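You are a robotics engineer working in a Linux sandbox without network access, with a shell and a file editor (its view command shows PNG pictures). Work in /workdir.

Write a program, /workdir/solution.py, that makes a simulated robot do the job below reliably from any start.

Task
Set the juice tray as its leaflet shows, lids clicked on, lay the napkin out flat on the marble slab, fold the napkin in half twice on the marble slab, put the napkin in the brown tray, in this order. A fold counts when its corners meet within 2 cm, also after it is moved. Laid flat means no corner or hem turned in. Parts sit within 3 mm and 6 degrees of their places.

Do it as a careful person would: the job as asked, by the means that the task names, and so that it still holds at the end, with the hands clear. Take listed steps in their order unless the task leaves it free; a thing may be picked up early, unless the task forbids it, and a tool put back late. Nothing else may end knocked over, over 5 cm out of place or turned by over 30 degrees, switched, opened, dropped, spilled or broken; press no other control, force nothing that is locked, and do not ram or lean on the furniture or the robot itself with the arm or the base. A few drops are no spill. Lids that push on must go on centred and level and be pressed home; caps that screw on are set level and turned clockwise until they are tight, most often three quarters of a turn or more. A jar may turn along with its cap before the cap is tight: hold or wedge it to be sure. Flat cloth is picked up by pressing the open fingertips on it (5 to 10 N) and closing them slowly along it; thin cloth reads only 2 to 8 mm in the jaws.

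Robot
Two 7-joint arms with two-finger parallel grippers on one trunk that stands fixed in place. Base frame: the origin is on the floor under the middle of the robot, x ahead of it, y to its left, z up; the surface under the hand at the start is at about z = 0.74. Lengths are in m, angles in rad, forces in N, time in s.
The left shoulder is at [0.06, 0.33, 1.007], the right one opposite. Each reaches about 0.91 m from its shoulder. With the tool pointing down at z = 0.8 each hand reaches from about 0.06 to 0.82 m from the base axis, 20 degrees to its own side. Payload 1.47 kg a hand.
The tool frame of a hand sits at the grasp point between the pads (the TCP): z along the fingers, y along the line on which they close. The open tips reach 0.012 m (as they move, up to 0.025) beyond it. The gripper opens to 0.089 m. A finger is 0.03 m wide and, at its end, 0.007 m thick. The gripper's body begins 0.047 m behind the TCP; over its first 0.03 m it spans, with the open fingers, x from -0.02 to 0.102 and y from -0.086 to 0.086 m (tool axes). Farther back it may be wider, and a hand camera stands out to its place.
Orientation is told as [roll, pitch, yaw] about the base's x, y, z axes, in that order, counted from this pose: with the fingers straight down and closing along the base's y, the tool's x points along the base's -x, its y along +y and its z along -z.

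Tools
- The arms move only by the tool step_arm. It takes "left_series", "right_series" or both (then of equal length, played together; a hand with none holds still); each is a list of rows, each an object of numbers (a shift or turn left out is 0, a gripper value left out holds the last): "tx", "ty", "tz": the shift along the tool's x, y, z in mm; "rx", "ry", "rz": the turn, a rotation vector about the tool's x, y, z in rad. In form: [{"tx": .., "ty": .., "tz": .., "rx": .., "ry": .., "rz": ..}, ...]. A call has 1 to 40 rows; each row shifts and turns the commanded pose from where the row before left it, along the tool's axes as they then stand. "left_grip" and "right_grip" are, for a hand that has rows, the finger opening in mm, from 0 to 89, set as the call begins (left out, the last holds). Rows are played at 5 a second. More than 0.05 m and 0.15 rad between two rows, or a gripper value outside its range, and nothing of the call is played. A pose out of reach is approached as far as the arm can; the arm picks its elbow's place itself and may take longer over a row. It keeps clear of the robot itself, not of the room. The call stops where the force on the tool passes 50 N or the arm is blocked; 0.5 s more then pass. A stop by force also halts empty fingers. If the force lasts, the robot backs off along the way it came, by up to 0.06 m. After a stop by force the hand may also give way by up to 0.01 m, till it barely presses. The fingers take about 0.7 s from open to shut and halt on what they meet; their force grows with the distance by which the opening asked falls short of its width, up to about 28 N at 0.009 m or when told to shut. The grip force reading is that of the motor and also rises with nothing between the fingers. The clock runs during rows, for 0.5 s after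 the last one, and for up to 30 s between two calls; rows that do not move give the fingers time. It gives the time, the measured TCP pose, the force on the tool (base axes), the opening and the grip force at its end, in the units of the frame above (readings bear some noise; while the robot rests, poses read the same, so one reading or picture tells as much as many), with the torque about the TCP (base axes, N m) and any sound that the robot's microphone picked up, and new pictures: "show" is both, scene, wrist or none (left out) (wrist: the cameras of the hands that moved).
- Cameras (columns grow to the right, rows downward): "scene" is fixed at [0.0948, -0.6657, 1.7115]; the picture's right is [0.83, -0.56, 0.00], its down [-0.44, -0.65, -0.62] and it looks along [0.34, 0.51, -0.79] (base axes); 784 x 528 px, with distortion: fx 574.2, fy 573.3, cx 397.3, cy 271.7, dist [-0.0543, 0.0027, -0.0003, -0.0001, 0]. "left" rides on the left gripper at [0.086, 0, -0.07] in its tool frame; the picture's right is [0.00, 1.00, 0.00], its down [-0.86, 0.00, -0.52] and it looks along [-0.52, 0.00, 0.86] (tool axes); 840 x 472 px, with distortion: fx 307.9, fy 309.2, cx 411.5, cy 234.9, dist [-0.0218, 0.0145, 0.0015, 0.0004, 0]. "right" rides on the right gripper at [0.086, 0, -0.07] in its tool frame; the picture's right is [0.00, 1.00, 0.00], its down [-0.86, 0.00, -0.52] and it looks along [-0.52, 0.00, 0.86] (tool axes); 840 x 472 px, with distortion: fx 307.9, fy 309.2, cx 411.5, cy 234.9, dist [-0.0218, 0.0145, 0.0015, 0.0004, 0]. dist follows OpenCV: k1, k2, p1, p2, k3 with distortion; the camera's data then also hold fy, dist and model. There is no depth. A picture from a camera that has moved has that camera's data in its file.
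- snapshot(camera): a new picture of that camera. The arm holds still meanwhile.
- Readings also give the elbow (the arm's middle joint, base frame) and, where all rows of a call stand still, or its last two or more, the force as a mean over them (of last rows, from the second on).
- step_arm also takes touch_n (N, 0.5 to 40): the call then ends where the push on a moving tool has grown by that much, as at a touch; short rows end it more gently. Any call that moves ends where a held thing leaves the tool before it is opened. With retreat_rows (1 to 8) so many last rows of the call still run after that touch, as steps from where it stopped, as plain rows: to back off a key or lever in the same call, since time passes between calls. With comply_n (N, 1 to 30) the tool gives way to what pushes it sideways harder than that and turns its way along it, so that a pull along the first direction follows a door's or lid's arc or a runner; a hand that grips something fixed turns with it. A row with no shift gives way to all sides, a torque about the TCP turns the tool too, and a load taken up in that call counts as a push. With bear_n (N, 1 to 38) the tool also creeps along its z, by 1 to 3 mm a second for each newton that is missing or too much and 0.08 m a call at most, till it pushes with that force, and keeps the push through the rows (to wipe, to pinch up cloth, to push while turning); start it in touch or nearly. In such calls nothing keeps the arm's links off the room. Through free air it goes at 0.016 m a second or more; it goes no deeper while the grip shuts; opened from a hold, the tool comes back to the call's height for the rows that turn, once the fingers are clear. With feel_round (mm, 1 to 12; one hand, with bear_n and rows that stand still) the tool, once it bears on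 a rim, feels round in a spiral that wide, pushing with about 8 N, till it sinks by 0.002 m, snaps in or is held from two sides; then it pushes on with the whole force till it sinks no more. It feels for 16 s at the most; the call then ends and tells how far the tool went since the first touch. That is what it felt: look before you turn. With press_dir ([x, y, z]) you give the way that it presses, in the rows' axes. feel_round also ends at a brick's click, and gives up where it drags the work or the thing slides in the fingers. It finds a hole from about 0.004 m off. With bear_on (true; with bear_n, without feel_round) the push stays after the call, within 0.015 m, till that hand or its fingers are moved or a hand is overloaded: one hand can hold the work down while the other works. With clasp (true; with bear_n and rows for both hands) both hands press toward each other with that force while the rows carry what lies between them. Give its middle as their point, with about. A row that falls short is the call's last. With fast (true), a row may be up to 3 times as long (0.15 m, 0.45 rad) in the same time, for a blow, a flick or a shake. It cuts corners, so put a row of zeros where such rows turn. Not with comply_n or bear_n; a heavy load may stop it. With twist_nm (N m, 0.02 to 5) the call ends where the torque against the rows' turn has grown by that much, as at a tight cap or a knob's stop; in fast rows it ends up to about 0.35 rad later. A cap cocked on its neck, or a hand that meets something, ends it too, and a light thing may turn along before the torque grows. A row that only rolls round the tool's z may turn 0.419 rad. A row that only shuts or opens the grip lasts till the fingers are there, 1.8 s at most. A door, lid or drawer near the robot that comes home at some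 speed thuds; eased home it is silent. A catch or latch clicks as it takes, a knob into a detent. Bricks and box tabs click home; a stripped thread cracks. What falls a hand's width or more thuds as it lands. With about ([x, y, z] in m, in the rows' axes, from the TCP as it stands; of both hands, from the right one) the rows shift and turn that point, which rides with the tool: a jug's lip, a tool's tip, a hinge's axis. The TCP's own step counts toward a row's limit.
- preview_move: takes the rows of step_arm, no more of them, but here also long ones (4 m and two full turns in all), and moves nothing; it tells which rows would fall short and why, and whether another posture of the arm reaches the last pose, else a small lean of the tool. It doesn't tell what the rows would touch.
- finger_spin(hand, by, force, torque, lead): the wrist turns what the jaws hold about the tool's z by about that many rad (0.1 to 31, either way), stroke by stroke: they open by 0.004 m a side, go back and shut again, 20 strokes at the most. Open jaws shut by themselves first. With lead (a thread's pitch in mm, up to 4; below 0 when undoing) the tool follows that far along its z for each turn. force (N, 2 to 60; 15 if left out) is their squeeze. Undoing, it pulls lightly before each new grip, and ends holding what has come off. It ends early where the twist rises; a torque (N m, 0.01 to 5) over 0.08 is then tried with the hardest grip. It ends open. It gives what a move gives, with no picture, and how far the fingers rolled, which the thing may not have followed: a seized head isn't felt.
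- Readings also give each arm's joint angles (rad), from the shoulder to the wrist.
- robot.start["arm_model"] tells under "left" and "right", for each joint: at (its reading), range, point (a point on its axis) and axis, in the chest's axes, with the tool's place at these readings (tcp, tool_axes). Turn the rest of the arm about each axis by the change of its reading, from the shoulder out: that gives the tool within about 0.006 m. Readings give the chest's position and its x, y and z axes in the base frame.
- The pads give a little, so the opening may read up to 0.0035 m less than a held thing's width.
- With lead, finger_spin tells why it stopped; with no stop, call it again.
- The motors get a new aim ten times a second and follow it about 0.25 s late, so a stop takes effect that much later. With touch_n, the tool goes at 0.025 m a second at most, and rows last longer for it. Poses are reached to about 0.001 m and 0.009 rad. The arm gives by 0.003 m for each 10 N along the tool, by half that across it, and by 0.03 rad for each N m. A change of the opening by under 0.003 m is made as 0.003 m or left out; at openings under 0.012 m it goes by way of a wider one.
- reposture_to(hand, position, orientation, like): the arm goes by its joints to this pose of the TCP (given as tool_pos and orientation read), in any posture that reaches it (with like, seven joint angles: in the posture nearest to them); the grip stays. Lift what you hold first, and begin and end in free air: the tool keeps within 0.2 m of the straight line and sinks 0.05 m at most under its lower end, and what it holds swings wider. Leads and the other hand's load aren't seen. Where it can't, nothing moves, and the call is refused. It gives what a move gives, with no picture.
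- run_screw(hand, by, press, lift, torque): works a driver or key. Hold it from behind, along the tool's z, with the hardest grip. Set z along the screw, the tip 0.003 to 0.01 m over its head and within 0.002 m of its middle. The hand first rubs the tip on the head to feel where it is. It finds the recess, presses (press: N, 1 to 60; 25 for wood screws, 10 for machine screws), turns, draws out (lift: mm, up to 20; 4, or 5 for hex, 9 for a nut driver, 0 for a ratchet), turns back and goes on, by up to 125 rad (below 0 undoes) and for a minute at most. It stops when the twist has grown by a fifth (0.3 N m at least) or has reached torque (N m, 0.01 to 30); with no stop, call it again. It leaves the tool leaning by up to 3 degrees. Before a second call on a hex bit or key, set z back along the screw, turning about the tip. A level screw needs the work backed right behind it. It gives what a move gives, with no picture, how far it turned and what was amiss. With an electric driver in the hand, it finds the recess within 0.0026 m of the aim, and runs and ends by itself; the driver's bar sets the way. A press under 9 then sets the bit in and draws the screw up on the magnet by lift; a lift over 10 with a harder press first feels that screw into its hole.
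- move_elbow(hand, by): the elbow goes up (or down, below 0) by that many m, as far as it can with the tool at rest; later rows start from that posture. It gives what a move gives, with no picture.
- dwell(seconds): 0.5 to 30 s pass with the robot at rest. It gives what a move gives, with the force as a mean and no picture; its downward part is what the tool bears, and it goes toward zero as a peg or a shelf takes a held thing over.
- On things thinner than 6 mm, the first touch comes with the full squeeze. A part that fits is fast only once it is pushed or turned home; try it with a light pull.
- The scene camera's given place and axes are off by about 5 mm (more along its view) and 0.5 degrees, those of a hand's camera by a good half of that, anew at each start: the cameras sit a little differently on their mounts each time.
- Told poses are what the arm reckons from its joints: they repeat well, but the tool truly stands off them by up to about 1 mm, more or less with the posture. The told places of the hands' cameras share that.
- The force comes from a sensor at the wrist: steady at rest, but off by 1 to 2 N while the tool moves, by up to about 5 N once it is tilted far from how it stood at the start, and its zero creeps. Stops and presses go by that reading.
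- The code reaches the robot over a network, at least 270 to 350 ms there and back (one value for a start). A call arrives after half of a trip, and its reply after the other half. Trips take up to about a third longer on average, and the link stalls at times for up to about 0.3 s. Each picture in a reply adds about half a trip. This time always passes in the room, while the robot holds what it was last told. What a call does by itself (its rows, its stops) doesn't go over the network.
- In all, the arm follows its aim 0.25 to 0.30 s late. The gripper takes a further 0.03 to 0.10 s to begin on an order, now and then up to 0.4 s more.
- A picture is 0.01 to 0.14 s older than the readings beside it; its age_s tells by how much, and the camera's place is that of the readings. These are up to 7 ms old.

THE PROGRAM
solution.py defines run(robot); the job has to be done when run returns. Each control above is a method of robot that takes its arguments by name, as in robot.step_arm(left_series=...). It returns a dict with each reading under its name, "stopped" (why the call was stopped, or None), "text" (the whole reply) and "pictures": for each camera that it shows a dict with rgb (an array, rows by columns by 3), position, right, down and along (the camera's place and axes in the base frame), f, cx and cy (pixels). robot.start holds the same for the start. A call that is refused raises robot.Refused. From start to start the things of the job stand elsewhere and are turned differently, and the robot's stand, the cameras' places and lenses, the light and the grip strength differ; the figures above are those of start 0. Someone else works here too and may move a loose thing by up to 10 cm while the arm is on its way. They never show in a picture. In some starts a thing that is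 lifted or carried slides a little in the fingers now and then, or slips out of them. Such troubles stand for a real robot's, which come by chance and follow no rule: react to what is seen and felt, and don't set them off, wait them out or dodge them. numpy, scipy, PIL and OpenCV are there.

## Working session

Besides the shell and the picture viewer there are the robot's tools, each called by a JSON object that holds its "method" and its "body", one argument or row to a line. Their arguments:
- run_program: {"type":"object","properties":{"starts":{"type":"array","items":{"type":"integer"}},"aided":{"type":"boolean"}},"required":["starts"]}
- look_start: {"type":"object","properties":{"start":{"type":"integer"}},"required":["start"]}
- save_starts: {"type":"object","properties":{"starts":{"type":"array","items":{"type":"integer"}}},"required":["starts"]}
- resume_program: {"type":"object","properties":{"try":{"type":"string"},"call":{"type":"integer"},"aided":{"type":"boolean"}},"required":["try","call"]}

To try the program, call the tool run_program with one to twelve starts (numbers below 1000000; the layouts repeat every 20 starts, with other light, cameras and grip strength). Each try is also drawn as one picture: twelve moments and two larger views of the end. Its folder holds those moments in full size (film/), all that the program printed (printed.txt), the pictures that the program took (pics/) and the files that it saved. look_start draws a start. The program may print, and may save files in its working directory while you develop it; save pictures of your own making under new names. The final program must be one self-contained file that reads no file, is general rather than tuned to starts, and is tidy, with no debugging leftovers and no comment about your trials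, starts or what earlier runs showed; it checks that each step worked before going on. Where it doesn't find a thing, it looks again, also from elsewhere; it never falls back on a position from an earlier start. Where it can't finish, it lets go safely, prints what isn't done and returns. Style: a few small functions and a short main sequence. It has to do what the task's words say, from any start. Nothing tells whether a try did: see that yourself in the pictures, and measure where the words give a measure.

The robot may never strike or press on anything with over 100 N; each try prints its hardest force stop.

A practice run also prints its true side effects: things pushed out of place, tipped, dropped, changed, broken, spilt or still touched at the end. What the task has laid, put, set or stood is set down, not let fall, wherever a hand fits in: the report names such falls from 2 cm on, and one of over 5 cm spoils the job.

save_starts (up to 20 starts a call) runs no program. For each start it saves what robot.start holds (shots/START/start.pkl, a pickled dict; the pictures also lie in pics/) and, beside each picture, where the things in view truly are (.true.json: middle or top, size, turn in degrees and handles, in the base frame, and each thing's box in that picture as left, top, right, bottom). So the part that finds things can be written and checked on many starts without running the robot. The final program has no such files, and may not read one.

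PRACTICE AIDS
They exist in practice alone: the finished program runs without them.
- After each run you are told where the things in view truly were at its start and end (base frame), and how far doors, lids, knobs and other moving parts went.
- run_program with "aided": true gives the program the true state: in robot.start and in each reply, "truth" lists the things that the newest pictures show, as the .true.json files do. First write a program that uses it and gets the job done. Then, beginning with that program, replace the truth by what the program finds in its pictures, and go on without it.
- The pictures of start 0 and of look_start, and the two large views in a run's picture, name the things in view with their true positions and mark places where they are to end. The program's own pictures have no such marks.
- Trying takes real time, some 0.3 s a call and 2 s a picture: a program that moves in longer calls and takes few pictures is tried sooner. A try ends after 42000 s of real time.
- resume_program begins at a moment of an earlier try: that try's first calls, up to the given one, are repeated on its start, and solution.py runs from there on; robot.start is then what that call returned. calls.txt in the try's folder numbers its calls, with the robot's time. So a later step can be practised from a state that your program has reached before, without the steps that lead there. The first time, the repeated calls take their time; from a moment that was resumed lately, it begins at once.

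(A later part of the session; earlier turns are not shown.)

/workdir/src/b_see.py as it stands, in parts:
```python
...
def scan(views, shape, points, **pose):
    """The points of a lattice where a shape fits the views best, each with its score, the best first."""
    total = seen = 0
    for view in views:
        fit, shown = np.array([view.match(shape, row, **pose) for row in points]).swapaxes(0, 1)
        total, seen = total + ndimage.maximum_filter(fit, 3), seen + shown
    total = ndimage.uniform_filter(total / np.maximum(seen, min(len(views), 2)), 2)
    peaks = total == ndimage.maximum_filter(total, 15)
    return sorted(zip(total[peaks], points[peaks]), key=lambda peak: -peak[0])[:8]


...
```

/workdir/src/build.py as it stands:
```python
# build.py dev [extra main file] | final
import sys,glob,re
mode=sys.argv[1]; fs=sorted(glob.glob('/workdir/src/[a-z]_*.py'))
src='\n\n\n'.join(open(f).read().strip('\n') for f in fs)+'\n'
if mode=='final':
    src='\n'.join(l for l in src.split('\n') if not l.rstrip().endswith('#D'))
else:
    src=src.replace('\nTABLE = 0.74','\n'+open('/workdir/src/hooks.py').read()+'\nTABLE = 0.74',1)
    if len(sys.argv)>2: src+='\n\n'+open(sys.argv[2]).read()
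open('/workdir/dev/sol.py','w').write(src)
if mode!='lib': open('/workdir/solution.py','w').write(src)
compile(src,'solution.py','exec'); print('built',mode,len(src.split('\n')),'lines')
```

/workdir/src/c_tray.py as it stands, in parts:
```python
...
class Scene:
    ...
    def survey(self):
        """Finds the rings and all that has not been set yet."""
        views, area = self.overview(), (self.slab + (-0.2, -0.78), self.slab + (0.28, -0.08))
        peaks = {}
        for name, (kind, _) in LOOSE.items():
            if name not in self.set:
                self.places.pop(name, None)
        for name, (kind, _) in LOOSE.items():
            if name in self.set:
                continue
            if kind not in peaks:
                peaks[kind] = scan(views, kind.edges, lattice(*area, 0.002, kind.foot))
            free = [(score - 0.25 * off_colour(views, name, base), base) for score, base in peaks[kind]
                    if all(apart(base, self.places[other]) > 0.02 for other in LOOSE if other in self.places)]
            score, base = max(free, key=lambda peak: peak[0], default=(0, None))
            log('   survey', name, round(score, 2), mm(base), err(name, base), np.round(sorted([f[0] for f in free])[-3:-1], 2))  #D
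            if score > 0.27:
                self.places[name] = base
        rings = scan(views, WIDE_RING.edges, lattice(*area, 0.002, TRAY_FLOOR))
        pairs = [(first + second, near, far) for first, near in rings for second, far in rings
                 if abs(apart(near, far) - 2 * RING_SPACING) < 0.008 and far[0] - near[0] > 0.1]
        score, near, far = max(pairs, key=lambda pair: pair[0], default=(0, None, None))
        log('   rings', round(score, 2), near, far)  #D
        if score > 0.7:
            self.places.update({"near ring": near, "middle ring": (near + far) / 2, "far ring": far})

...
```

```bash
    sol.SPY=S; t0=time.time(); out=[]
    sol.log=lambda *a: out.append(' '.join(str(x) for x in (a[1:3]+a[4:] if a[0].strip()=='survey' else a[:2])))
    sc=Scene(R(vs),np.array(S.truth['marble slab'][0]['top'][:2])); sc.survey(); print(run,' | '.join(out),f'{time.time()-t0:.0f}s',flush=True)
E
export OMP_NUM_THREADS=1 OPENBLAS_NUM_THREADS=1; (python o1.py 039_start{1,2,3,4,5,6,7} > /tmp/a.txt 2>&1 &  python o1.py 038_start14 038_start0 039_start{8,9,10,11,12} > /tmp/b.txt 2>&1; wait); cat /tmp/a.txt /tmp/b.txt | sed 's/orange /o/g;s/green /g/g;s/first //;s/second //;s/err//g'
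```

```text
built dev 700 lines
039_start1 shaker 0.48 [3,1] [0.24 0.47] | ocup 0.54 [1,1] [0.32 0.33] | gcup 0.58 [3,0] [0.16 0.58] | olid 0.54 [3,1] [0.23 0.24] | glid 0.48 [3,2] [0.23 0.48] | straw 0.5 [3,0] [0.42 0.5 ] | straw 0.42 [5,0] [0.28 0.28] | beaker 0.63 [2,1] [0.63 0.63] | pusher 0.45 [3,1] [0.21 0.45] |    rings 1.3 15s
039_start2 shaker 0.47 [-2,-1] [0.18 0.19] | ocup 0.59 [1,-4] [0.21 0.35] | gcup 0.5 [1,-2] [0.1 0.2] | olid 0.59 [-2,0] [0.23 0.26] | glid 0.51 [-1,-2] [0.21 0.23] | straw 0.46 [-4,-4] [0.23 0.39] | straw 0.39 [-3,-3] [0.22 0.23] | beaker 0.66 [-2,1] [0.41 0.42] | pusher 0.44 [-3,1] [0.19 0.2 ] |    rings 1.15 15s
039_start3 shaker 0.46 [3,0] [0.25 0.46] | ocup 0.59 [3,1] [0.36 0.59] | gcup 0.56 [2,1] [0.03 0.05] | olid 0.53 [2,0] [0.25 0.52] | glid 0.48 [2,1] [0.15 0.19] | straw 0.51 [1,0] [0.49 0.51] | straw 0.49 [2,0] [0.24 0.25] | beaker 0.6 [0,1] [0.38 0.6 ] | pusher 0.41 [1,1] [0.2  0.41] |    rings 1.35 14s
039_start4 shaker 0.45 [-2,1] [0.19 0.2 ] | ocup 0.51 [1,2] [0.31 0.51] | gcup 0.49 [-1,1] [0.09 0.48] | olid 0.46 [-2,2] [0.2  0.22] | glid 0.36 [-1,2] [0.23 0.35] | straw 0.44 [0,2] [0.24 0.4 ] | straw 0.4 [-1,4] [0.23 0.24] | beaker 0.5 [0,7] [0.32 0.32] | pusher 0.31 [-1,3] [0.21 0.23] |    rings 1.24 16s
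039_start5 shaker 0.43 [0,3] [0.19 0.3 ] | ocup 0.55 [-2,7] [0.11 0.39] | gcup 0.47 [1,9] [0.08 0.09] | olid 0.55 [0,5] [0.25 0.26] | glid 0.49 [-1,3] [0.19 0.26] | straw 0.55 [2,5] [0.28 0.52] | straw 0.52 [2,4] [0.25 0.28] | beaker 0.63 [0,5] [0.37 0.41] | pusher 0.44 [1,5] [0.2 0.2] |    rings 1.25 15s
039_start6 shaker 0.35 [4,4] [0.22 0.29] | ocup 0.41 [2,-2] [0.18 0.22] | gcup 0.39 [1,-6] [0.04 0.09] | olid 0.42 [4,1] [0.17 0.21] | glid 0.39 [5,2] [0.11 0.22] | straw 0.4 [1,7] [0.3 0.3] | straw 0.3 [1,7] [0.28 0.3 ] | beaker 0.51 [6,5] [0.3  0.38] | pusher 0.34 [3,7] [0.19 0.19] |    rings 1.06 15s
039_start7 shaker 0.41 [0,4] [0.18 0.23] | ocup 0.52 [3,3] [0.1  0.22] | gcup 0.42 [4,3] [0.02 0.02] | olid 0.49 [4,2] [0.27 0.49] | glid 0.48 [2,2] [0.15 0.21] | straw 0.42 [0,3] [0.39 0.42] | straw 0.39 [0,3] [0.26 0.39] | beaker 0.52 [2,5] [0.28 0.29] | pusher 0.34 [1,5] [0.18 0.18] |    rings 1.25 15s
038_start14 shaker 0.38 [4,-1] [0.22 0.23] | ocup 0.43 [5,-1] [0.12 0.35] | gcup 0.55 [3,-3] [0.03 0.08] | olid 0.36 [4,-2] [0.26 0.27] | glid 0.4 [4,-4] [0.26 0.27] | straw 0.47 [2,0] [0.27 0.4 ] | straw 0.4 [4,0] [0.26 0.27] | beaker 0.55 [6,1] [0.32 0.33] | pusher 0.35 [5,1] [0.2 0.2] |    rings 1.24 14s
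038_start0 shaker 0.38 [1,3] [0.26 0.37] | ocup 0.58 [3,3] [0.4 0.4] | gcup 0.55 [5,1] [0.04 0.54] | olid 0.51 [3,3] [0.24 0.26] | glid 0.51 [3,3] [0.24 0.24] | straw 0.48 [2,2] [0.26 0.44] | straw 0.44 [2,3] [0.26 0.26] | beaker 0.61 [2,3] [0.33 0.43] | pusher 0.35 [-1,5] [0.19 0.19] |    rings 1.2 15s
039_start8 shaker 0.38 [2,3] [0.23 0.38] | ocup 0.56 [4,2] [0.16 0.3 ] | gcup 0.47 [4,0] [0.08 0.1 ] | olid 0.49 [3,1] [0.21 0.25] | glid 0.45 [4,-1] [0.23 0.23] | straw 0.49 [3,2] [0.41 0.41] | straw 0.41 [2,3] [0.29 0.41] | beaker 0.56 [4,5] [0.42 0.42] | pusher 0.42 [5,3] [0.2 0.2] |    rings 1.27 15s
039_start9 shaker 0.46 [0,-1] [0.25 0.45] | ocup 0.56 [0,0] [0.15 0.39] | gcup 0.6 [2,-1] [0.09 0.09] | olid 0.57 [-1,-1] [0.26 0.28] | glid 0.54 [-2,-2] [0.15 0.18] | straw 0.5 [-1,-3] [0.48 0.5 ] | straw 0.48 [-2,-2] [0.31 0.31] | beaker 0.63 [-2,1] [0.3  0.45] | pusher 0.42 [-3,-3] [0.2  0.21] |    rings 1.31 15s
039_start10 shaker 0.33 [3,2] [0.22 0.26] | ocup 0.55 [3,3] [0.54 0.55] | gcup 0.56 [4,2] [0.01 0.12] | olid 0.53 [1,3] [0.52 0.53] | glid 0.41 [0,2] [0.29 0.41] | straw 0.46 [1,3] [0.4  0.46] | straw 0.4 [3,3] [0.24 0.25] | beaker 0.54 [4,5] [0.32 0.37] | pusher 0.31 [3,3] [0.19 0.2 ] |    rings 1.12 15s
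039_start11 shaker 0.31 [-1,3] [0.16 0.25] | ocup 0.58 [-1,3] [0.34 0.58] | gcup 0.52 [-2,3] [0.02 0.07] | olid 0.47 [-2,1] [0.28 0.47] | glid 0.48 [-1,0] [0.13 0.16] | straw 0.5 [42,0] [0.27 0.45] | straw 0.45 [0,2] [0.27 0.27] | beaker 0.58 [0,3] [0.29 0.37] | pusher 0.4 [1,1] [0.18 0.19] |    rings 1.29 14s
039_start12 shaker 0.34 [5,0] [0.19 0.23] | ocup 0.57 [5,0] [0.1  0.36] | gcup 0.54 [4,-2] [0.08 0.12] | olid 0.57 [5,0] [0.2  0.29] | glid 0.55 [5,-1] [0.14 0.15] | straw 0.43 [3,-1] [0.41 0.43] | straw 0.41 [4,1] [0.31 0.32] | beaker 0.6 [4,1] [0.48 0.6 ] | pusher 0.43 [5,3] [0.18 0.19] |    rings 1.31 15s
```

```bash
cd /workdir/src; python - <<'E'
s=open('b_see.py').read()
s=s.replace("total = ndimage.uniform_filter(total / np.maximum(seen, min(len(views), 2)), 2)","total = ndimage.gaussian_filter(total / np.maximum(seen, min(len(views), 2)), 0.6)")
open('b_see.py','w').write(s)
s=open('c_tray.py').read()
s=s.replace("if score > 0.27:","if score > 0.22:")
open('c_tray.py','w').write(s)
E
python build.py dev
```

```text
built dev 700 lines
```

{"method": "run_program", "body": {
  "starts": [14,22,26,27,31,33,35,36,37,38],
  "aided": true
}}

```text
start 14: the program crashed; ended at 314 s after 131 calls; force stops 0; side effects: none; picture: runs/040_start14/film.png
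truly, at the start (base frame, m): white spice shaker middle [0.311, -0.286, 0.767], turned 95.0 degrees; green juice cup middle [0.276, 0.044, 0.782], turned 133.0 degrees; steel straw middle [0.489, -0.339, 0.82], turned -71.0 degrees; orange juice cup middle [0.262, -0.05, 0.782], turned -130.0 degrees; steel straw middle [0.531, -0.325, 0.82], turned -71.0 degrees; green cup lid middle [0.217, -0.261, 0.754], turned -123.0 degrees; orange cup lid middle [0.267, -0.149, 0.754], turned -83.0 degrees; napkin middle [0.585, 0.291, 0.755], its own corners [[0.648, 0.351, 0.779], [0.697, 0.286, 0.741], [0.615, 0.174, 0.766], [0.469, 0.331, 0.741]], 41% lying open; marble slab top [0.365, 0.275, 0.74], turned -90.0 degrees; brown tray top [0.445, -0.035, 0.746], turned -90.0 degrees; leaflet middle [0.723, -0.054, 0.873], turned -81.0 degrees; steel straw holder middle [0.51, -0.332, 0.762], turned -71.0 degrees; brown tray middle [0.445, -0.09, 0.751], turned -90.0 degrees; red feed hopper middle [0.515, -0.425, 0.76], turned -90.0 degrees; green pusher middle [0.42, -0.41, 0.781], turned -90.0 degrees; green froth sieve middle [0.34, -0.405, 0.752], turned -90.0 degrees
truly, at the end (base frame, m): white spice shaker middle [0.446, -0.192, 0.773], turned 112.0 degrees; green juice cup middle [0.276, 0.044, 0.782], turned 133.0 degrees; steel straw middle [0.489, -0.339, 0.82], turned -71.0 degrees; orange juice cup middle [0.262, -0.05, 0.782], turned -130.0 degrees; steel straw middle [0.531, -0.325, 0.82], turned -71.0 degrees; green cup lid middle [0.217, -0.261, 0.754], turned -123.0 degrees; orange cup lid middle [0.267, -0.149, 0.754], turned -83.0 degrees; napkin middle [0.585, 0.291, 0.755], its own corners [[0.648, 0.351, 0.779], [0.697, 0.286, 0.741], [0.615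, 0.174, 0.766], [0.469, 0.331, 0.741]], 41% lying open; marble slab top [0.365, 0.275, 0.74], turned -90.0 degrees; brown tray top [0.445, -0.035, 0.746], turned -90.0 degrees; red feed hopper middle [0.515, -0.425, 0.76], turned -90.0 degrees; green pusher middle [0.42, -0.41, 0.781], turned -90.0 degrees; red juicer base middle [0.465, -0.635, 0.805], turned -90.0 degrees; leaflet middle [0.689, -0.635, 0.873], turned -90.0 degrees; steel straw holder middle [0.51, -0.332, 0.762], turned -71.0 degrees; orange shaft seal middle [0.355, -0.485, 0.746], turned -90.0 degrees
Traceback (most recent call last):
  File "solution.py", line 699, in run
    set_tray(scene)
    ~~~~~~~~^^^^^^^
  File "solution.py", line 690, in set_tray
    set_part(scene, name, onto, level)
    ~~~~~~~~^^^^^^^^^^^^^^^^^^^^^^^^^^
  File "solution.py", line 660, in set_part
    base, first_yaw = pick(scene, name)
                      ~~~~^^^^^^^^^^^^^
  File "solution.py", line 588, in pick
    base, yaw = scene.locate(name, lambda place: scene.best_yaw(name, place))
                ~~~~~~~~~~~~^^^^^^^^^^^^^^^^^^^^^^^^^^^^^^^^^^^^^^^^^^^^^^^^^
  File "solution.py", line 549, in locate
    raise Trouble(f"the {name} was not found standing")
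<run_path>.Trouble: the orange cup was not found standing

start 22: the program crashed; ended at 443 s after 195 calls; force stops 0; side effects: none; picture: runs/040_start22/film.png
truly, at the start (base frame, m): white spice shaker middle [0.531, -0.29, 0.767], turned -88.0 degrees; green juice cup middle [0.402, -0.131, 0.782], turned -83.0 degrees; steel straw middle [0.618, -0.294, 0.82], turned -103.0 degrees; orange juice cup middle [0.4, 0.089, 0.783], turned -121.0 degrees; steel straw middle [0.661, -0.303, 0.82], turned -103.0 degrees; green cup lid middle [0.428, -0.217, 0.754], turned -95.0 degrees; orange cup lid middle [0.401, -0.297, 0.754], turned 176.0 degrees; napkin middle [0.708, 0.332, 0.756], its own corners [[0.807, 0.376, 0.754], [0.805, 0.294, 0.744], [0.66, 0.182, 0.764], [0.615, 0.416, 0.741]], 44% lying open; marble slab top [0.515, 0.275, 0.74], turned -90.0 degrees; brown tray top [0.595, -0.035, 0.746], turned -90.0 degrees; clear juicing bowl middle [0.43, -0.6, 0.767], turned -90.0 degrees; white wiper cage middle [0.42, -0.755, 0.771], turned -70.0 degrees; clear shot beaker middle [0.405, -0.457, 0.767], turned -90.0 degrees; orange shaft seal middle [0.505, -0.485, 0.746], turned -90.0 degrees; black pulp beaker middle [0.405, -0.372, 0.767], turned -90.0 degrees; red juicer base middle [0.615, -0.635, 0.805], turned -90.0 degrees
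truly, at the end (base frame, m): white spice shaker middle [0.592, -0.192, 0.773], turned -168.0 degrees; green juice cup middle [0.658, -0.191, 0.788], turned -91.0 degrees; steel straw middle [0.618, -0.294, 0.82], turned -103.0 degrees; orange juice cup middle [0.527, -0.192, 0.788], turned -147.0 degrees; green cup lid middle [0.658, -0.191, 0.839], turned 131.0 degrees; orange cup lid middle [0.527, -0.192, 0.839], turned 104.0 degrees; napkin middle [0.708, 0.332, 0.756], its own corners [[0.807, 0.376, 0.754], [0.805, 0.294, 0.744], [0.66, 0.182, 0.764], [0.615, 0.416, 0.741]], 44% lying open; marble slab top [0.515, 0.275, 0.74], turned -90.0 degrees; brown tray top [0.594, -0.035, 0.746], turned -90.0 degrees; brown tray middle [0.594, -0.09, 0.751], turned -90.0 degrees; steel straw holder middle [0.64, -0.299, 0.762], turned -103.0 degrees; black pulp beaker middle [0.405, -0.372, 0.767], turned -90.0 degrees; green pusher middle [0.57, -0.41, 0.781], turned -90.0 degrees; leaflet middle [0.862, -0.088, 0.873], turned -89.0 degrees
Traceback (most recent call last):
  File "solution.py", line 699, in run
    set_tray(scene)
    ~~~~~~~~^^^^^^^
  File "solution.py", line 690, in set_tray
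    set_part(scene, name, onto, level)
    ~~~~~~~~^^^^^^^^^^^^^^^^^^^^^^^^^^
  File "solution.py", line 656, in set_part
    target, yaw = scene.locate(onto, lambda place: scene.best_yaw(name, at(place, level)))
                  ~~~~~~~~~~~~^^^^^^^^^^^^^^^^^^^^^^^^^^^^^^^^^^^^^^^^^^^^^^^^^^^^^^^^^^^^
  File "solution.py", line 549, in locate
    raise Trouble(f"the {name} was not found standing")
<run_path>.Trouble: the green cup was not found standing

start 26: the program ran to its end; ended at 484 s after 227 calls; force stops 0; side effects: none; picture: runs/040_start26/film.png
truly, at the start (base frame, m): white spice shaker middle [0.387, -0.349, 0.767], turned -137.0 degrees; green juice cup middle [0.298, 0.041, 0.783], turned 108.0 degrees; steel straw middle [0.494, -0.344, 0.82], turned -109.0 degrees; orange juice cup middle [0.289, -0.081, 0.782], turned -117.0 degrees; steel straw middle [0.536, -0.358, 0.82], turned -109.0 degrees; green cup lid middle [0.294, -0.329, 0.754], turned -140.0 degrees; orange cup lid middle [0.327, -0.218, 0.754], turned 178.0 degrees; napkin middle [0.586, 0.253, 0.759], its own corners [[0.686, 0.294, 0.741], [0.66, 0.211, 0.741], [0.531, 0.123, 0.742], [0.516, 0.345, 0.741]], 35% lying open; marble slab top [0.415, 0.225, 0.74], turned -90.0 degrees; brown tray top [0.495, -0.085, 0.746], turned -90.0 degrees; clear juicing bowl middle [0.33, -0.65, 0.767], turned -90.0 degrees; clear shot beaker middle [0.305, -0.507, 0.767], turned -90.0 degrees; orange shaft seal middle [0.405, -0.535, 0.746], turned -90.0 degrees; white wiper cage middle [0.32, -0.805, 0.771], turned -70.0 degrees; red juicer base middle [0.515, -0.685, 0.805], turned -90.0 degrees; green froth sieve middle [0.39, -0.455, 0.752], turned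 -90.0 degrees
truly, at the end (base frame, m): white spice shaker middle [0.496, -0.243, 0.773], turned 149.0 degrees; green juice cup middle [0.563, -0.242, 0.788], turned 61.0 degrees; steel straw middle [0.43, -0.244, 0.822], turned 140.0 degrees; orange juice cup middle [0.43, -0.243, 0.788], turned -86.0 degrees; green cup lid middle [0.563, -0.242, 0.839], turned -169.0 degrees; orange cup lid middle [0.43, -0.243, 0.839], turned 63.0 degrees; napkin middle [0.586, 0.253, 0.759], its own corners [[0.686, 0.294, 0.741], [0.66, 0.211, 0.741], [0.531, 0.123, 0.742], [0.516, 0.345, 0.741]], 35% lying open; marble slab top [0.415, 0.225, 0.74], turned -90.0 degrees; brown tray top [0.495, -0.085, 0.746], turned -90.0 degrees; clear shot beaker middle [0.305, -0.507, 0.767], turned -90.0 degrees; black pulp beaker middle [0.305, -0.422, 0.767], turned -90.0 degrees; green froth sieve middle [0.39, -0.455, 0.752], turned -90.0 degrees; orange shaft seal middle [0.405, -0.535, 0.746], turned -90.0 degrees; green pusher middle [0.47, -0.46, 0.781], turned -90.0 degrees; clear juicing bowl middle [0.33, -0.65, 0.767], turned -90.0 degrees; red juicer base middle [0.515, -0.685, 0.805], turned -90.0 degrees

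start 27: the program crashed; ended at 447 s after 195 calls; force stops 0; side effects: none; picture: runs/040_start27/film.png
truly, at the start (base frame, m): white spice shaker middle [0.487, -0.423, 0.767], turned 169.0 degrees; green juice cup middle [0.209, -0.042, 0.782], turned 42.0 degrees; steel straw middle [0.387, -0.398, 0.82], turned -82.0 degrees; orange juice cup middle [0.252, -0.136, 0.782], turned -69.0 degrees; steel straw middle [0.431, -0.392, 0.82], turned -82.0 degrees; green cup lid middle [0.287, -0.329, 0.754], turned -74.0 degrees; orange cup lid middle [0.235, -0.245, 0.754], turned -88.0 degrees; napkin middle [0.519, 0.201, 0.755], its own corners [[0.593, 0.254, 0.757], [0.625, 0.206, 0.741], [0.556, 0.066, 0.747], [0.391, 0.229, 0.741]], 41% lying open; marble slab top [0.365, 0.175, 0.74], turned -90.0 degrees; brown tray top [0.445, -0.135, 0.746], turned -90.0 degrees; brown tray middle [0.445, -0.19, 0.751], turned -90.0 degrees; steel straw holder middle [0.409, -0.395, 0.762], turned -82.0 degrees; green pusher middle [0.42, -0.51, 0.781], turned -90.0 degrees; black pulp beaker middle [0.255, -0.472, 0.767], turned -90.0 degrees; green froth sieve middle [0.34, -0.505, 0.752], turned -90.0 degrees; leaflet middle [0.707, -0.221, 0.873], turned -83.0 degrees
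truly, at the end (base frame, m): white spice shaker middle [0.445, -0.295, 0.773], turned -107.0 degrees; green juice cup middle [0.583, -0.326, 0.777], turned 102.0 degrees; steel straw middle [0.387, -0.398, 0.82], turned -82.0 degrees; orange juice cup middle [0.379, -0.293, 0.788], turned -69.0 degrees; steel straw middle [0.431, -0.392, 0.82], turned -82.0 degrees; green cup lid middle [0.287, -0.329, 0.754], turned -74.0 degrees; orange cup lid middle [0.235, -0.245, 0.754], turned -88.0 degrees; napkin middle [0.519, 0.201, 0.755], its own corners [[0.593, 0.254, 0.757], [0.625, 0.206, 0.741], [0.556, 0.066, 0.747], [0.391, 0.229, 0.741]], 41% lying open; marble slab top [0.365, 0.175, 0.74], turned -90.0 degrees; brown tray top [0.445, -0.138, 0.746], turned -90.0 degrees; brown tray middle [0.445, -0.193, 0.751], turned -90.0 degrees; steel straw holder middle [0.409, -0.395, 0.762], turned -82.0 degrees; black pulp beaker middle [0.255, -0.472, 0.767], turned -90.0 degrees; green pusher middle [0.42, -0.51, 0.781], turned -90.0 degrees; green froth sieve middle [0.34, -0.505, 0.752], turned -90.0 degrees; leaflet middle [0.707, -0.221, 0.873], turned -83.0 degrees
Traceback (most recent call last):
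  File "solution.py", line 699, in run
    set_tray(scene)
    ~~~~~~~~^^^^^^^
  File "solution.py", line 690, in set_tray
    set_part(scene, name, onto, level)
    ~~~~~~~~^^^^^^^^^^^^^^^^^^^^^^^^^^
  File "solution.py", line 660, in set_part
    base, first_yaw = pick(scene, name)
                      ~~~~^^^^^^^^^^^^^
  File "solution.py", line 588, in pick
    base, yaw = scene.locate(name, lambda place: scene.best_yaw(name, place))
                ~~~~~~~~~~~~^^^^^^^^^^^^^^^^^^^^^^^^^^^^^^^^^^^^^^^^^^^^^^^^^
  File "solution.py", line 549, in locate
    raise Trouble(f"the {name} was not found standing")
<run_path>.Trouble: the green cup was not found standing

start 31: the program crashed; ended at 250 s after 90 calls; force stops 0; side effects: none; picture: runs/040_start31/film.png
truly, at the start (base frame, m): white spice shaker middle [0.728, -0.39, 0.767], turned -52.0 degrees; green juice cup middle [0.361, -0.05, 0.782], turned -85.0 degrees; steel straw middle [0.497, -0.417, 0.82], turned -94.0 degrees; orange juice cup middle [0.378, -0.154, 0.782], turned 97.0 degrees; steel straw middle [0.541, -0.419, 0.82], turned -94.0 degrees; green cup lid middle [0.378, -0.333, 0.754], turned 15.0 degrees; orange cup lid middle [0.353, -0.236, 0.754], turned 167.0 degrees; napkin middle [0.641, 0.227, 0.759], its own corners [[0.735, 0.262, 0.742], [0.711, 0.163, 0.741], [0.564, 0.111, 0.784], [0.581, 0.319, 0.741]], 38% lying open; marble slab top [0.465, 0.175, 0.74], turned -90.0 degrees; brown tray top [0.545, -0.135, 0.746], turned -90.0 degrees; brown tray middle [0.545, -0.19, 0.751], turned -90.0 degrees; steel straw holder middle [0.519, -0.418, 0.762], turned -94.0 degrees; black pulp beaker middle [0.355, -0.472, 0.767], turned -90.0 degrees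; green froth sieve middle [0.44, -0.505, 0.752], turned -90.0 degrees; green pusher middle [0.52, -0.51, 0.781], turned -90.0 degrees; clear shot beaker middle [0.355, -0.557, 0.767], turned -90.0 degrees
truly, at the end (base frame, m): white spice shaker middle [0.815, -0.367, 0.767], turned -41.0 degrees; green juice cup middle [0.361, -0.05, 0.782], turned -85.0 degrees; steel straw middle [0.497, -0.417, 0.82], turned -94.0 degrees; orange juice cup middle [0.378, -0.154, 0.782], turned 97.0 degrees; steel straw middle [0.541, -0.419, 0.82], turned -94.0 degrees; green cup lid middle [0.378, -0.333, 0.754], turned 15.0 degrees; orange cup lid middle [0.353, -0.236, 0.754], turned 167.0 degrees; napkin middle [0.641, 0.227, 0.759], its own corners [[0.735, 0.262, 0.742], [0.711, 0.163, 0.741], [0.564, 0.111, 0.784], [0.581, 0.319, 0.741]], 38% lying open; marble slab top [0.465, 0.175, 0.74], turned -90.0 degrees; brown tray top [0.545, -0.135, 0.746], turned -90.0 degrees; brown tray middle [0.545, -0.19, 0.751], turned -90.0 degrees; steel straw holder middle [0.519, -0.418, 0.762], turned -94.0 degrees; black pulp beaker middle [0.355, -0.472, 0.767], turned -90.0 degrees; green pusher middle [0.52, -0.51, 0.781], turned -90.0 degrees; green froth sieve middle [0.44, -0.505, 0.752], turned -90.0 degrees
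Traceback (most recent call last):
  File "solution.py", line 699, in run
    set_tray(scene)
    ~~~~~~~~^^^^^^^
  File "solution.py", line 690, in set_tray
    set_part(scene, name, onto, level)
    ~~~~~~~~^^^^^^^^^^^^^^^^^^^^^^^^^^
  File "solution.py", line 660, in set_part
    base, first_yaw = pick(scene, name)
                      ~~~~^^^^^^^^^^^^^
  File "solution.py", line 588, in pick
    base, yaw = scene.locate(name, lambda place: scene.best_yaw(name, place))
                ~~~~~~~~~~~~^^^^^^^^^^^^^^^^^^^^^^^^^^^^^^^^^^^^^^^^^^^^^^^^^
  File "solution.py", line 549, in locate
    raise Trouble(f"the {name} was not found standing")
<run_path>.Trouble: the shaker was not found standing

start 33: the program ran to its end; ended at 373 s after 183 calls; force stops 0; side effects: none; picture: runs/040_start33/film.png
truly, at the start (base frame, m): white spice shaker middle [0.44, -0.41, 0.767], turned -24.0 degrees; green juice cup middle [0.353, -0.019, 0.783], turned 37.0 degrees; steel straw middle [0.563, -0.398, 0.82], turned -103.0 degrees; orange juice cup middle [0.343, -0.107, 0.782], turned -97.0 degrees; steel straw middle [0.606, -0.408, 0.82], turned -103.0 degrees; green cup lid middle [0.344, -0.377, 0.754], turned -13.0 degrees; orange cup lid middle [0.351, -0.26, 0.754], turned -86.0 degrees; napkin middle [0.664, 0.198, 0.757], its own corners [[0.756, 0.261, 0.744], [0.77, 0.177, 0.747], [0.667, 0.066, 0.777], [0.562, 0.25, 0.741]], 37% lying open; marble slab top [0.465, 0.175, 0.74], turned -90.0 degrees; brown tray top [0.545, -0.135, 0.746], turned -90.0 degrees; steel straw holder middle [0.585, -0.403, 0.762], turned -103.0 degrees; brown tray middle [0.545, -0.19, 0.751], turned -90.0 degrees; green pusher middle [0.52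, -0.51, 0.781], turned -90.0 degrees; leaflet middle [0.812, -0.192, 0.873], turned -85.0 degrees; red feed hopper middle [0.615, -0.525, 0.76], turned -90.0 degrees; green froth sieve middle [0.44, -0.505, 0.752], turned -90.0 degrees
truly, at the end (base frame, m): white spice shaker middle [0.545, -0.291, 0.773], turned -159.0 degrees; green juice cup middle [0.612, -0.291, 0.788], turned -2.0 degrees; steel straw middle [0.477, -0.291, 0.822], turned -61.0 degrees; orange juice cup middle [0.478, -0.291, 0.788], turned -146.0 degrees; steel straw middle [0.612, -0.29, 0.822], turned -91.0 degrees; green cup lid middle [0.612, -0.291, 0.839], turned 68.0 degrees; orange cup lid middle [0.478, -0.291, 0.839], turned 176.0 degrees; napkin middle [0.664, 0.198, 0.757], its own corners [[0.756, 0.261, 0.744], [0.77, 0.177, 0.747], [0.667, 0.066, 0.777], [0.562, 0.25, 0.741]], 37% lying open; marble slab top [0.465, 0.175, 0.74], turned -90.0 degrees; brown tray top [0.545, -0.135, 0.746], turned -90.0 degrees; clear shot beaker middle [0.355, -0.557, 0.767], turned -90.0 degrees; black pulp beaker middle [0.355, -0.472, 0.767], turned -90.0 degrees; green froth sieve middle [0.44, -0.505, 0.752], turned -90.0 degrees; orange shaft seal middle [0.455, -0.585, 0.746], turned -90.0 degrees; green pusher middle [0.52, -0.51, 0.781], turned -90.0 degrees; clear juicing bowl middle [0.38, -0.7, 0.767], turned -90.0 degrees

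start 35: the program ran to its end; ended at 339 s after 178 calls; force stops 0; side effects: none; picture: runs/040_start35/film.png
truly, at the start (base frame, m): white spice shaker middle [0.505, -0.441, 0.767], turned 113.0 degrees; green juice cup middle [0.383, -0.034, 0.782], turned -99.0 degrees; steel straw middle [0.601, -0.429, 0.82], turned -82.0 degrees; orange juice cup middle [0.399, -0.115, 0.782], turned 3.0 degrees; steel straw middle [0.645, -0.423, 0.82], turned -82.0 degrees; green cup lid middle [0.423, -0.346, 0.754], turned -79.0 degrees; orange cup lid middle [0.414, -0.206, 0.754], turned 169.0 degrees; napkin middle [0.783, 0.226, 0.756], its own corners [[0.875, 0.277, 0.749], [0.891, 0.218, 0.754], [0.746, 0.089, 0.783], [0.693, 0.288, 0.741]], 38% lying open; marble slab top [0.515, 0.175, 0.74], turned -90.0 degrees; brown tray top [0.595, -0.135, 0.746], turned -90.0 degrees; clear shot beaker middle [0.405, -0.557, 0.767], turned -90.0 degrees; clear juicing bowl middle [0.43, -0.7, 0.767], turned -90.0 degrees; black pulp beaker middle [0.405, -0.472, 0.767], turned -90.0 degrees; white wiper cage middle [0.42, -0.855, 0.771], turned -70.0 degrees; orange shaft seal middle [0.505, -0.585, 0.746], turned -90.0 degrees; green froth sieve middle [0.49, -0.505, 0.752], turned -90.0 degrees
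truly, at the end (base frame, m): white spice shaker middle [0.596, -0.29, 0.773], turned -169.0 degrees; green juice cup middle [0.661, -0.29, 0.788], turned -142.0 degrees; steel straw middle [0.528, -0.292, 0.823], turned -75.0 degrees; orange juice cup middle [0.528, -0.291, 0.788], turned -99.0 degrees; steel straw middle [0.661, -0.29, 0.822], turned -70.0 degrees; green cup lid middle [0.661, -0.29, 0.839], turned 46.0 degrees; orange cup lid middle [0.528, -0.291, 0.839], turned 79.0 degrees; napkin middle [0.783, 0.226, 0.756], its own corners [[0.875, 0.277, 0.749], [0.891, 0.218, 0.754], [0.746, 0.089, 0.783], [0.693, 0.288, 0.741]], 38% lying open; marble slab top [0.515, 0.175, 0.74], turned -90.0 degrees; brown tray top [0.595, -0.135, 0.746], turned -90.0 degrees; clear shot beaker middle [0.405, -0.557, 0.767], turned -90.0 degrees; black pulp beaker middle [0.405, -0.472, 0.767], turned -90.0 degrees; green froth sieve middle [0.49, -0.505, 0.752], turned -90.0 degrees; orange shaft seal middle [0.505, -0.585, 0.746], turned -90.0 degrees; clear juicing bowl middle [0.43, -0.7, 0.767], turned -90.0 degrees; green pusher middle [0.57, -0.51, 0.781], turned -90.0 degrees

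start 36: the program ran to its end; ended at 416 s after 209 calls; force stops 0; side effects: none; picture: runs/040_start36/film.png
truly, at the start (base frame, m): white spice shaker middle [0.44, -0.212, 0.767], turned -19.0 degrees; green juice cup middle [0.398, 0.044, 0.783], turned -109.0 degrees; steel straw middle [0.576, -0.383, 0.82], turned -86.0 degrees; orange juice cup middle [0.415, -0.127, 0.782], turned -101.0 degrees; steel straw middle [0.62, -0.38, 0.82], turned -86.0 degrees; green cup lid middle [0.423, -0.334, 0.754], turned -159.0 degrees; orange cup lid middle [0.371, -0.208, 0.754], turned -172.0 degrees; napkin middle [0.693, 0.266, 0.758], its own corners [[0.789, 0.308, 0.741], [0.781, 0.22, 0.744], [0.692, 0.14, 0.769], [0.598, 0.315, 0.741]], 34% lying open; marble slab top [0.515, 0.225, 0.74], turned -90.0 degrees; brown tray top [0.595, -0.085, 0.746], turned -90.0 degrees; brown tray middle [0.595, -0.14, 0.751], turned -90.0 degrees; black pulp beaker middle [0.405, -0.422, 0.767], turned -90.0 degrees; steel straw holder middle [0.598, -0.382, 0.762], turned -86.0 degrees; green froth sieve middle [0.49, -0.455, 0.752], turned -90.0 degrees; green pusher middle [0.57, -0.46, 0.781], turned -90.0 degrees; clear shot beaker middle [0.405, -0.507, 0.767], turned -90.0 degrees
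truly, at the end (base frame, m): white spice shaker middle [0.596, -0.241, 0.773], turned -5.0 degrees; green juice cup middle [0.661, -0.24, 0.788], turned -149.0 degrees; steel straw middle [0.53, -0.24, 0.822], turned -84.0 degrees; orange juice cup middle [0.53, -0.241, 0.788], turned -109.0 degrees; steel straw middle [0.661, -0.239, 0.822], turned -72.0 degrees; green cup lid middle [0.661, -0.24, 0.839], turned -61.0 degrees; orange cup lid middle [0.53, -0.241, 0.839], turned 131.0 degrees; napkin middle [0.693, 0.266, 0.758], its own corners [[0.789, 0.308, 0.741], [0.781, 0.22, 0.744], [0.692, 0.14, 0.769], [0.598, 0.315, 0.741]], 34% lying open; marble slab top [0.515, 0.225, 0.74], turned -90.0 degrees; brown tray top [0.595, -0.085, 0.746], turned -90.0 degrees; clear shot beaker middle [0.405, -0.507, 0.767], turned -90.0 degrees; black pulp beaker middle [0.405, -0.422, 0.767], turned -90.0 degrees; clear juicing bowl middle [0.43, -0.65, 0.767], turned -90.0 degrees; green froth sieve middle [0.49, -0.455, 0.752], turned -90.0 degrees; orange shaft seal middle [0.505, -0.535, 0.746], turned -90.0 degrees; green pusher middle [0.57, -0.46, 0.781], turned -90.0 degrees

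start 37: the program ran to its end; ended at 337 s after 181 calls; force stops 0; side effects: none; picture: runs/040_start37/film.png
truly, at the start (base frame, m): white spice shaker middle [0.563, -0.33, 0.767], turned 88.0 degrees; green juice cup middle [0.329, 0.016, 0.782], turned 157.0 degrees; steel straw middle [0.421, -0.375, 0.82], turned -96.0 degrees; orange juice cup middle [0.291, -0.068, 0.782], turned -90.0 degrees; steel straw middle [0.465, -0.38, 0.82], turned -96.0 degrees; green cup lid middle [0.28, -0.319, 0.754], turned -127.0 degrees; orange cup lid middle [0.292, -0.17, 0.754], turned -81.0 degrees; napkin middle [0.57, 0.245, 0.76], its own corners [[0.656, 0.278, 0.747], [0.656, 0.194, 0.741], [0.536, 0.118, 0.786], [0.477, 0.325, 0.741]], 39% lying open; marble slab top [0.415, 0.225, 0.74], turned -90.0 degrees; brown tray top [0.495, -0.085, 0.746], turned -90.0 degrees; steel straw holder middle [0.443, -0.378, 0.762], turned -96.0 degrees; brown tray middle [0.495, -0.14, 0.751], turned -90.0 degrees; green pusher middle [0.47, -0.46, 0.781], turned -90.0 degrees; black pulp beaker middle [0.305, -0.422, 0.767], turned -90.0 degrees; green froth sieve middle [0.39, -0.455, 0.752], turned -90.0 degrees; red feed hopper middle [0.565, -0.475, 0.76], turned -90.0 degrees
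truly, at the end (base frame, m): white spice shaker middle [0.495, -0.241, 0.773], turned 62.0 degrees; green juice cup middle [0.562, -0.242, 0.788], turned 116.0 degrees; steel straw middle [0.43, -0.24, 0.822], turned -91.0 degrees; orange juice cup middle [0.43, -0.241, 0.788], turned -124.0 degrees; steel straw middle [0.562, -0.242, 0.822], turned -78.0 degrees; green cup lid middle [0.562, -0.242, 0.839], turned -136.0 degrees; orange cup lid middle [0.43, -0.241, 0.839], turned -132.0 degrees; napkin middle [0.57, 0.245, 0.76], its own corners [[0.656, 0.278, 0.747], [0.656, 0.194, 0.741], [0.536, 0.118, 0.786], [0.477, 0.325, 0.741]], 39% lying open; marble slab top [0.415, 0.225, 0.74], turned -90.0 degrees; brown tray top [0.495, -0.085, 0.746], turned -90.0 degrees; clear shot beaker middle [0.305, -0.507, 0.767], turned -90.0 degrees; black pulp beaker middle [0.305, -0.422, 0.767], turned -90.0 degrees; green froth sieve middle [0.39, -0.455, 0.752], turned -90.0 degrees; orange shaft seal middle [0.405, -0.535, 0.746], turned -90.0 degrees; green pusher middle [0.47, -0.46, 0.781], turned -90.0 degrees; clear juicing bowl middle [0.33, -0.65, 0.767], turned -90.0 degrees

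start 38: the program crashed; ended at 186 s after 68 calls; force stops 0; side effects: none; picture: runs/040_start38/film.png
truly, at the start (base frame, m): white spice shaker middle [0.394, -0.34, 0.767], turned -109.0 degrees; green juice cup middle [0.386, -0.02, 0.782], turned -177.0 degrees; steel straw middle [0.623, -0.357, 0.82], turned -74.0 degrees; orange juice cup middle [0.323, -0.103, 0.782], turned -36.0 degrees; steel straw middle [0.665, -0.344, 0.82], turned -74.0 degrees; green cup lid middle [0.37, -0.275, 0.754], turned -92.0 degrees; orange cup lid middle [0.38, -0.187, 0.754], turned -86.0 degrees; napkin middle [0.673, 0.25, 0.756], its own corners [[0.755, 0.307, 0.764], [0.781, 0.234, 0.741], [0.701, 0.109, 0.746], [0.562, 0.29, 0.741]], 39% lying open; marble slab top [0.465, 0.225, 0.74], turned -90.0 degrees; brown tray top [0.545, -0.085, 0.746], turned -90.0 degrees; brown tray middle [0.545, -0.14, 0.751], turned -90.0 degrees; black pulp beaker middle [0.355, -0.422, 0.767], turned -90.0 degrees; green pusher middle [0.52, -0.46, 0.781], turned -90.0 degrees; green froth sieve middle [0.44, -0.455, 0.752], turned -90.0 degrees; steel straw holder middle [0.644, -0.35, 0.762], turned -74.0 degrees; clear shot beaker middle [0.355, -0.507, 0.767], turned -90.0 degrees
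truly, at the end (base frame, m): white spice shaker middle [0.394, -0.34, 0.767], turned -109.0 degrees; green juice cup middle [0.386, -0.02, 0.782], turned -177.0 degrees; orange juice cup middle [0.323, -0.103, 0.782], turned -36.0 degrees; green cup lid middle [0.37, -0.275, 0.754], turned -92.0 degrees; orange cup lid middle [0.38, -0.187, 0.754], turned -86.0 degrees; napkin middle [0.673, 0.25, 0.756], its own corners [[0.755, 0.307, 0.764], [0.781, 0.234, 0.741], [0.701, 0.109, 0.746], [0.562, 0.29, 0.741]], 39% lying open; marble slab top [0.465, 0.225, 0.74], turned -90.0 degrees; brown tray top [0.545, -0.085, 0.746], turned -90.0 degrees; brown tray middle [0.545, -0.14, 0.751], turned -90.0 degrees; black pulp beaker middle [0.355, -0.422, 0.767], turned -90.0 degrees; green froth sieve middle [0.44, -0.455, 0.752], turned -90.0 degrees; leaflet middle [0.834, -0.099, 0.873], turned -96.0 degrees
Traceback (most recent call last):
  File "solution.py", line 699, in run
    set_tray(scene)
    ~~~~~~~~^^^^^^^
  File "solution.py", line 690, in set_tray
    set_part(scene, name, onto, level)
    ~~~~~~~~^^^^^^^^^^^^^^^^^^^^^^^^^^
  File "solution.py", line 656, in set_part
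    target, yaw = scene.locate(onto, lambda place: scene.best_yaw(name, at(place, level)))
                  ~~~~~~~~~~~~^^^^^^^^^^^^^^^^^^^^^^^^^^^^^^^^^^^^^^^^^^^^^^^^^^^^^^^^^^^^
  File "solution.py", line 549, in locate
    raise Trouble(f"the {name} was not found standing")
<run_path>.Trouble: the middle ring was not found standing
```

```bash
cd /workdir/runs; for s in 38 14 31; do echo "== $s"; grep -v 'survey \(beaker\|pusher\|first\|second\|.* lid\)' 040_start$s/log.txt | cut -c1-170 | head -32; done
```

```text
== 38
   mount [-0.2,-1.1,9.5,-8.2,1.3,8.2] n 905 res 0.09
[15] t=34 reposture_to  |r [420,170,1000] F[0.2, -0.1, -0.1] w88.8 g0 FLIP[-1.6, -1.4, 1.1, 1.2, 1.6, 2.1, 0.5]   W54
[16] t=35  |r [420,170,1000] F[0.0, 0.0, 0.0] w88.8 g0 FLIP[-1.6, -1.4, 1.1, 1.2, 1.6, 2.1, 0.5]   W55
[17] t=37  |r [420,170,1000] F[0.3, -0.1, -0.1] w88.8 g0 FLIP[-1.6, -1.4, 1.1, 1.2, 1.6, 2.1, 0.5]   W58
[19] t=42  |r [420,170,1000] F[0.3, 0.1, -0.4] w88.8 g0 FLIP[-1.6, -1.4, 1.1, 1.2, 1.6, 2.1, -1.6]   W65
[21] t=45  |r [420,170,920] F[0.1, 0.0, 0.0] w88.8 g0 FLIP[-1.5, -1.6, 1.1, 1.3, 1.7, 2.0, -2.7]   W70
[23] t=49  |r [420,170,920] F[0.2, 0.1, -0.1] w88.8 g0 FLIP[-1.5, -1.5, 1.2, 1.4, 1.6, 2.0, -0.6]   W77
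[25] t=54  |r [420,170,920] F[0.1, 0.3, -0.2] w88.8 g0 FLIP[-1.5, -1.5, 1.2, 1.4, 1.6, 2.0, 1.5]   W84
   mount [-16.7,2.6,1.0,-0.7,104.4,-172.2] n 900 res 0.15
[27] t=57  |r [420,170,980] F[-0.2, -0.1, -0.7] w88.8 g0 FLIP[-1.5, -1.4, 1.1, 1.2, 1.6, 2.0, 1.6]   W91
   slab [(0.34, '[461,223,740]'), (0.27, '[461,298,740]')]
SLAB [461,223] true[465,225,740] t
   survey shaker 0.19 [379,-357,740] err[-15,-17] [0.17 0.18]
   survey orange cup 0.2 [267,-139,740] err[-56,-36] [0.13 0.19]
   survey green cup 0.18 [361,-41,740] err[-25,-21] [0.08 0.1 ]
   rings 0 None None
   survey shaker 0.21 [529,-445,740] err[135,-105] [0.18 0.19]
   survey orange cup 0.18 [319,-133,740] err[-4,-30] [0.13 0.16]
   survey green cup 0.15 [363,-41,740] err[-23,-21] [0.07 0.1 ]
   rings 0 None None
   survey shaker 0.19 [379,-357,740] err[-15,-17] [0.14 0.16]
   survey orange cup 0.16 [263,-141,740] err[-60,-38] [0.09 0.14]
   survey green cup 0.13 [363,-41,740] err[-23,-21] [0.03 0.05]
   rings 0.44 [ 0.383 -0.289  0.746] [ 0.497 -0.239  0.746]
   survey shaker 0.2 [379,-357,740] err[-15,-17] [0.17 0.17]
   survey orange cup 0.2 [317,-133,740] err[-6,-30] [0.12 0.13]
   survey green cup 0.16 [361,-39,740] err[-25,-19] [0.09 0.1 ]
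   rings 0 None None
== 14
   mount [-4.8,-2.4,1.3,-0.5,12.4,-20.3] n 1030 res 0.17
[15] t=34 reposture_to  |r [420,170,1000] F[0.0, 0.0, 0.1] w88.8 g0 FLIP[-1.6, -1.4, 1.1, 1.2, 1.6, 2.1, 0.5]   W54
[16] t=35  |r [420,170,1001] F[0.0, 0.0, 0.1] w88.8 g0 FLIP[-1.6, -1.4, 1.1, 1.2, 1.6, 2.1, 0.5]   W56
[17] t=37  |r [420,170,1000] F[0.1, 0.0, 0.2] w88.8 g0 FLIP[-1.6, -1.4, 1.1, 1.2, 1.6, 2.1, 0.5]   W59
[19] t=42  |r [420,170,1001] F[0.2, 0.2, 0.0] w88.8 g0 FLIP[-1.6, -1.4, 1.1, 1.2, 1.6, 2.1, -1.6]   W67
[21] t=45  |r [420,170,920] F[0.0, 0.1, 0.1] w88.8 g0 FLIP[-1.5, -1.6, 1.1, 1.3, 1.7, 2.0, -2.7]   W72
[23] t=50  |r [419,170,920] F[0.0, -0.1, -0.1] w88.8 g0 FLIP[-1.5, -1.6, 1.2, 1.4, 1.6, 2.0, -0.6]   W79
[25] t=54  |r [420,170,920] F[0.1, 0.1, -0.1] w88.8 g0 FLIP[-1.5, -1.5, 1.2, 1.3, 1.6, 2.0, 1.5]   W86
   mount [26.8,4.7,0.9,-2.9,-157.9,266.2] n 989 res 0.16
[27] t=58  |r [420,169,980] F[0.2, 0.0, -0.1] w88.8 g0 FLIP[-1.5, -1.4, 1.1, 1.2, 1.6, 2.0, 1.6]   W92
   slab [(0.21, '[341,346,740]'), (0.2, '[362,274,740]')]
   mount [-3.1,-1.9,2.5,1.9,1.4,-0.0] n 575 res 0.17
   mount [1.7,0.7,-0.1,-3.3,-1.1,-1.3] n 388 res 0.19
   slab [(0.37, '[505,-97,740]'), (0.36, '[331,-70,740]')]
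SLAB [508,-101] true[365,275,740] t
   survey shaker 0.36 [314,-289,740] err[3,-3] [0.22 0.23]
   survey orange cup 0.09 [332,-831,740] err[70,-781] [0.06 0.08]
   survey green cup 0.05 [332,-831,740] err[56,-875] [0.03 0.04]
   rings 0.94 [ 0.384 -0.197  0.746] [ 0.514 -0.195  0.746]
   sight middle ring 0.72 0.0 [-0.3,2.9,0.0] 
   sight shaker 0.46 0.19 [0.1,2.2,0.0] err[3,-1]
   sight shaker 0.57 0.21 [0.3,-0.1,0.0] err[3,-1]
   gripped shaker 30.0 [-0.1,-0.2,0.3] room 35
   down [-1.1,0.3,-0.1] [-0.5 -0.5  0.7]
   sight shaker 0.49 0.15 [1.0,-0.8,0.0] err[3,-2]
   SET shaker True [1.0,-0.8,0.0] true[446,-192,773] t0
   sight near ring 0.8 0.0 [-1.7,3.9,0.0] 
   survey orange cup 0.11 [328,-837,740] err[66,-787] [0.05 0.05]
   survey green cup 0.07 [328,-837,740] err[52,-881] [0.01 0.02]
   rings 0.63 [ 0.386 -0.195  0.746] [ 0.514 -0.195  0.746]
   survey orange cup 0.34 [330,-829,740] err[68,-779] [0.1  0.21]
   survey green cup 0.21 [698,-229,740] err[422,-273] [0.02 0.05]
== 31
   mount [2.7,1.7,2.0,-2.7,-1.1,-0.6] n 851 res 0.21
[15] t=34 reposture_to  |r [420,170,1000] F[0.4, 0.1, -0.1] w88.7 g0 FLIP[-1.6, -1.4, 1.1, 1.2, 1.6, 2.1, 0.5]   W55
[16] t=36  |r [420,170,1000] F[0.4, 0.3, 0.1] w88.7 g0 FLIP[-1.6, -1.4, 1.1, 1.2, 1.6, 2.1, 0.5]   W57
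[17] t=37  |r [420,170,1000] F[0.2, 0.1, 0.1] w88.7 g0 FLIP[-1.6, -1.4, 1.1, 1.2, 1.6, 2.1, 0.5]   W60
[19] t=42  |r [420,170,1000] F[0.1, 0.2, 0.2] w88.7 g0 FLIP[-1.6, -1.4, 1.0, 1.2, 1.7, 2.1, -1.6]   W67
[21] t=45  |r [420,170,920] F[0.0, 0.1, 0.1] w88.7 g0 FLIP[-1.5, -1.6, 1.1, 1.4, 1.7, 2.0, -2.7]   W72
[23] t=50  |r [420,170,920] F[0.0, 0.2, 0.1] w88.7 g0 FLIP[-1.5, -1.6, 1.1, 1.3, 1.7, 2.0, -0.6]   W80
[25] t=54  |r [420,170,920] F[-0.1, 0.4, 0.1] w88.7 g0 FLIP[-1.5, -1.5, 1.2, 1.3, 1.6, 2.0, 1.5]   W87
   mount [1.0,1.6,2.7,1.6,2.7,-4.7] n 803 res 0.2
[27] t=57  |r [420,170,980] F[0.0, -0.1, 0.1] w88.7 g0 FLIP[-1.5, -1.4, 1.1, 1.2, 1.6, 2.0, 1.6]   W93
   slab [(0.49, '[461,175,740]'), (0.36, '[461,247,740]')]
SLAB [461,177] true[465,175,740] t
   survey shaker 0.32 [725,-389,740] err[-3,1] [0.18 0.21]
   survey orange cup 0.58 [375,-155,740] err[-3,-1] [0.09 0.35]
   survey green cup 0.58 [357,-51,740] err[-4,-1] [0.03 0.04]
   rings 1.31 [ 0.477 -0.293  0.746] [ 0.607 -0.293  0.746]
   sight middle ring 0.79 0.0 [0.6,0.4,0.0] 
   sight shaker 0.62 0.06 [0.6,-2.4,0.0] err[-2,-1]
   sight shaker 0.06 0.15 [4.0,5.0,0.0] err[-85,-19]
   sight shaker 0.06 0.17 [-0.5,-5.3,0.0] err[-89,-29]
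   survey shaker 0.18 [357,-465,740] err[-458,-98] [0.13 0.15]
   survey orange cup 0.53 [375,-155,740] err[-3,-1] [0.08 0.22]
   survey green cup 0.42 [357,-51,740] err[-4,-1] [0.06 0.08]
   rings 1.17 [ 0.475 -0.293  0.746] [ 0.607 -0.293  0.746]
   survey shaker 0.18 [353,-551,740] err[-462,-184] [0.14 0.15]
   survey orange cup 0.58 [375,-155,740] err[-3,-1] [0.12 0.32]
   survey green cup 0.57 [357,-51,740] err[-4,-1] [0.02 0.08]
   rings 1.28 [ 0.475 -0.293  0.746] [ 0.607 -0.293  0.746]
   survey shaker 0.21 [361,-469,740] err[-454,-102] [0.15 0.19]
   survey orange cup 0.52 [375,-155,740] err[-3,-1] [0.09 0.3 ]
   survey green cup 0.52 [357,-51,740] err[-4,-1] [0.03 0.05]
   rings 1.14 [ 0.477 -0.293  0.746] [ 0.607 -0.293  0.746]
```

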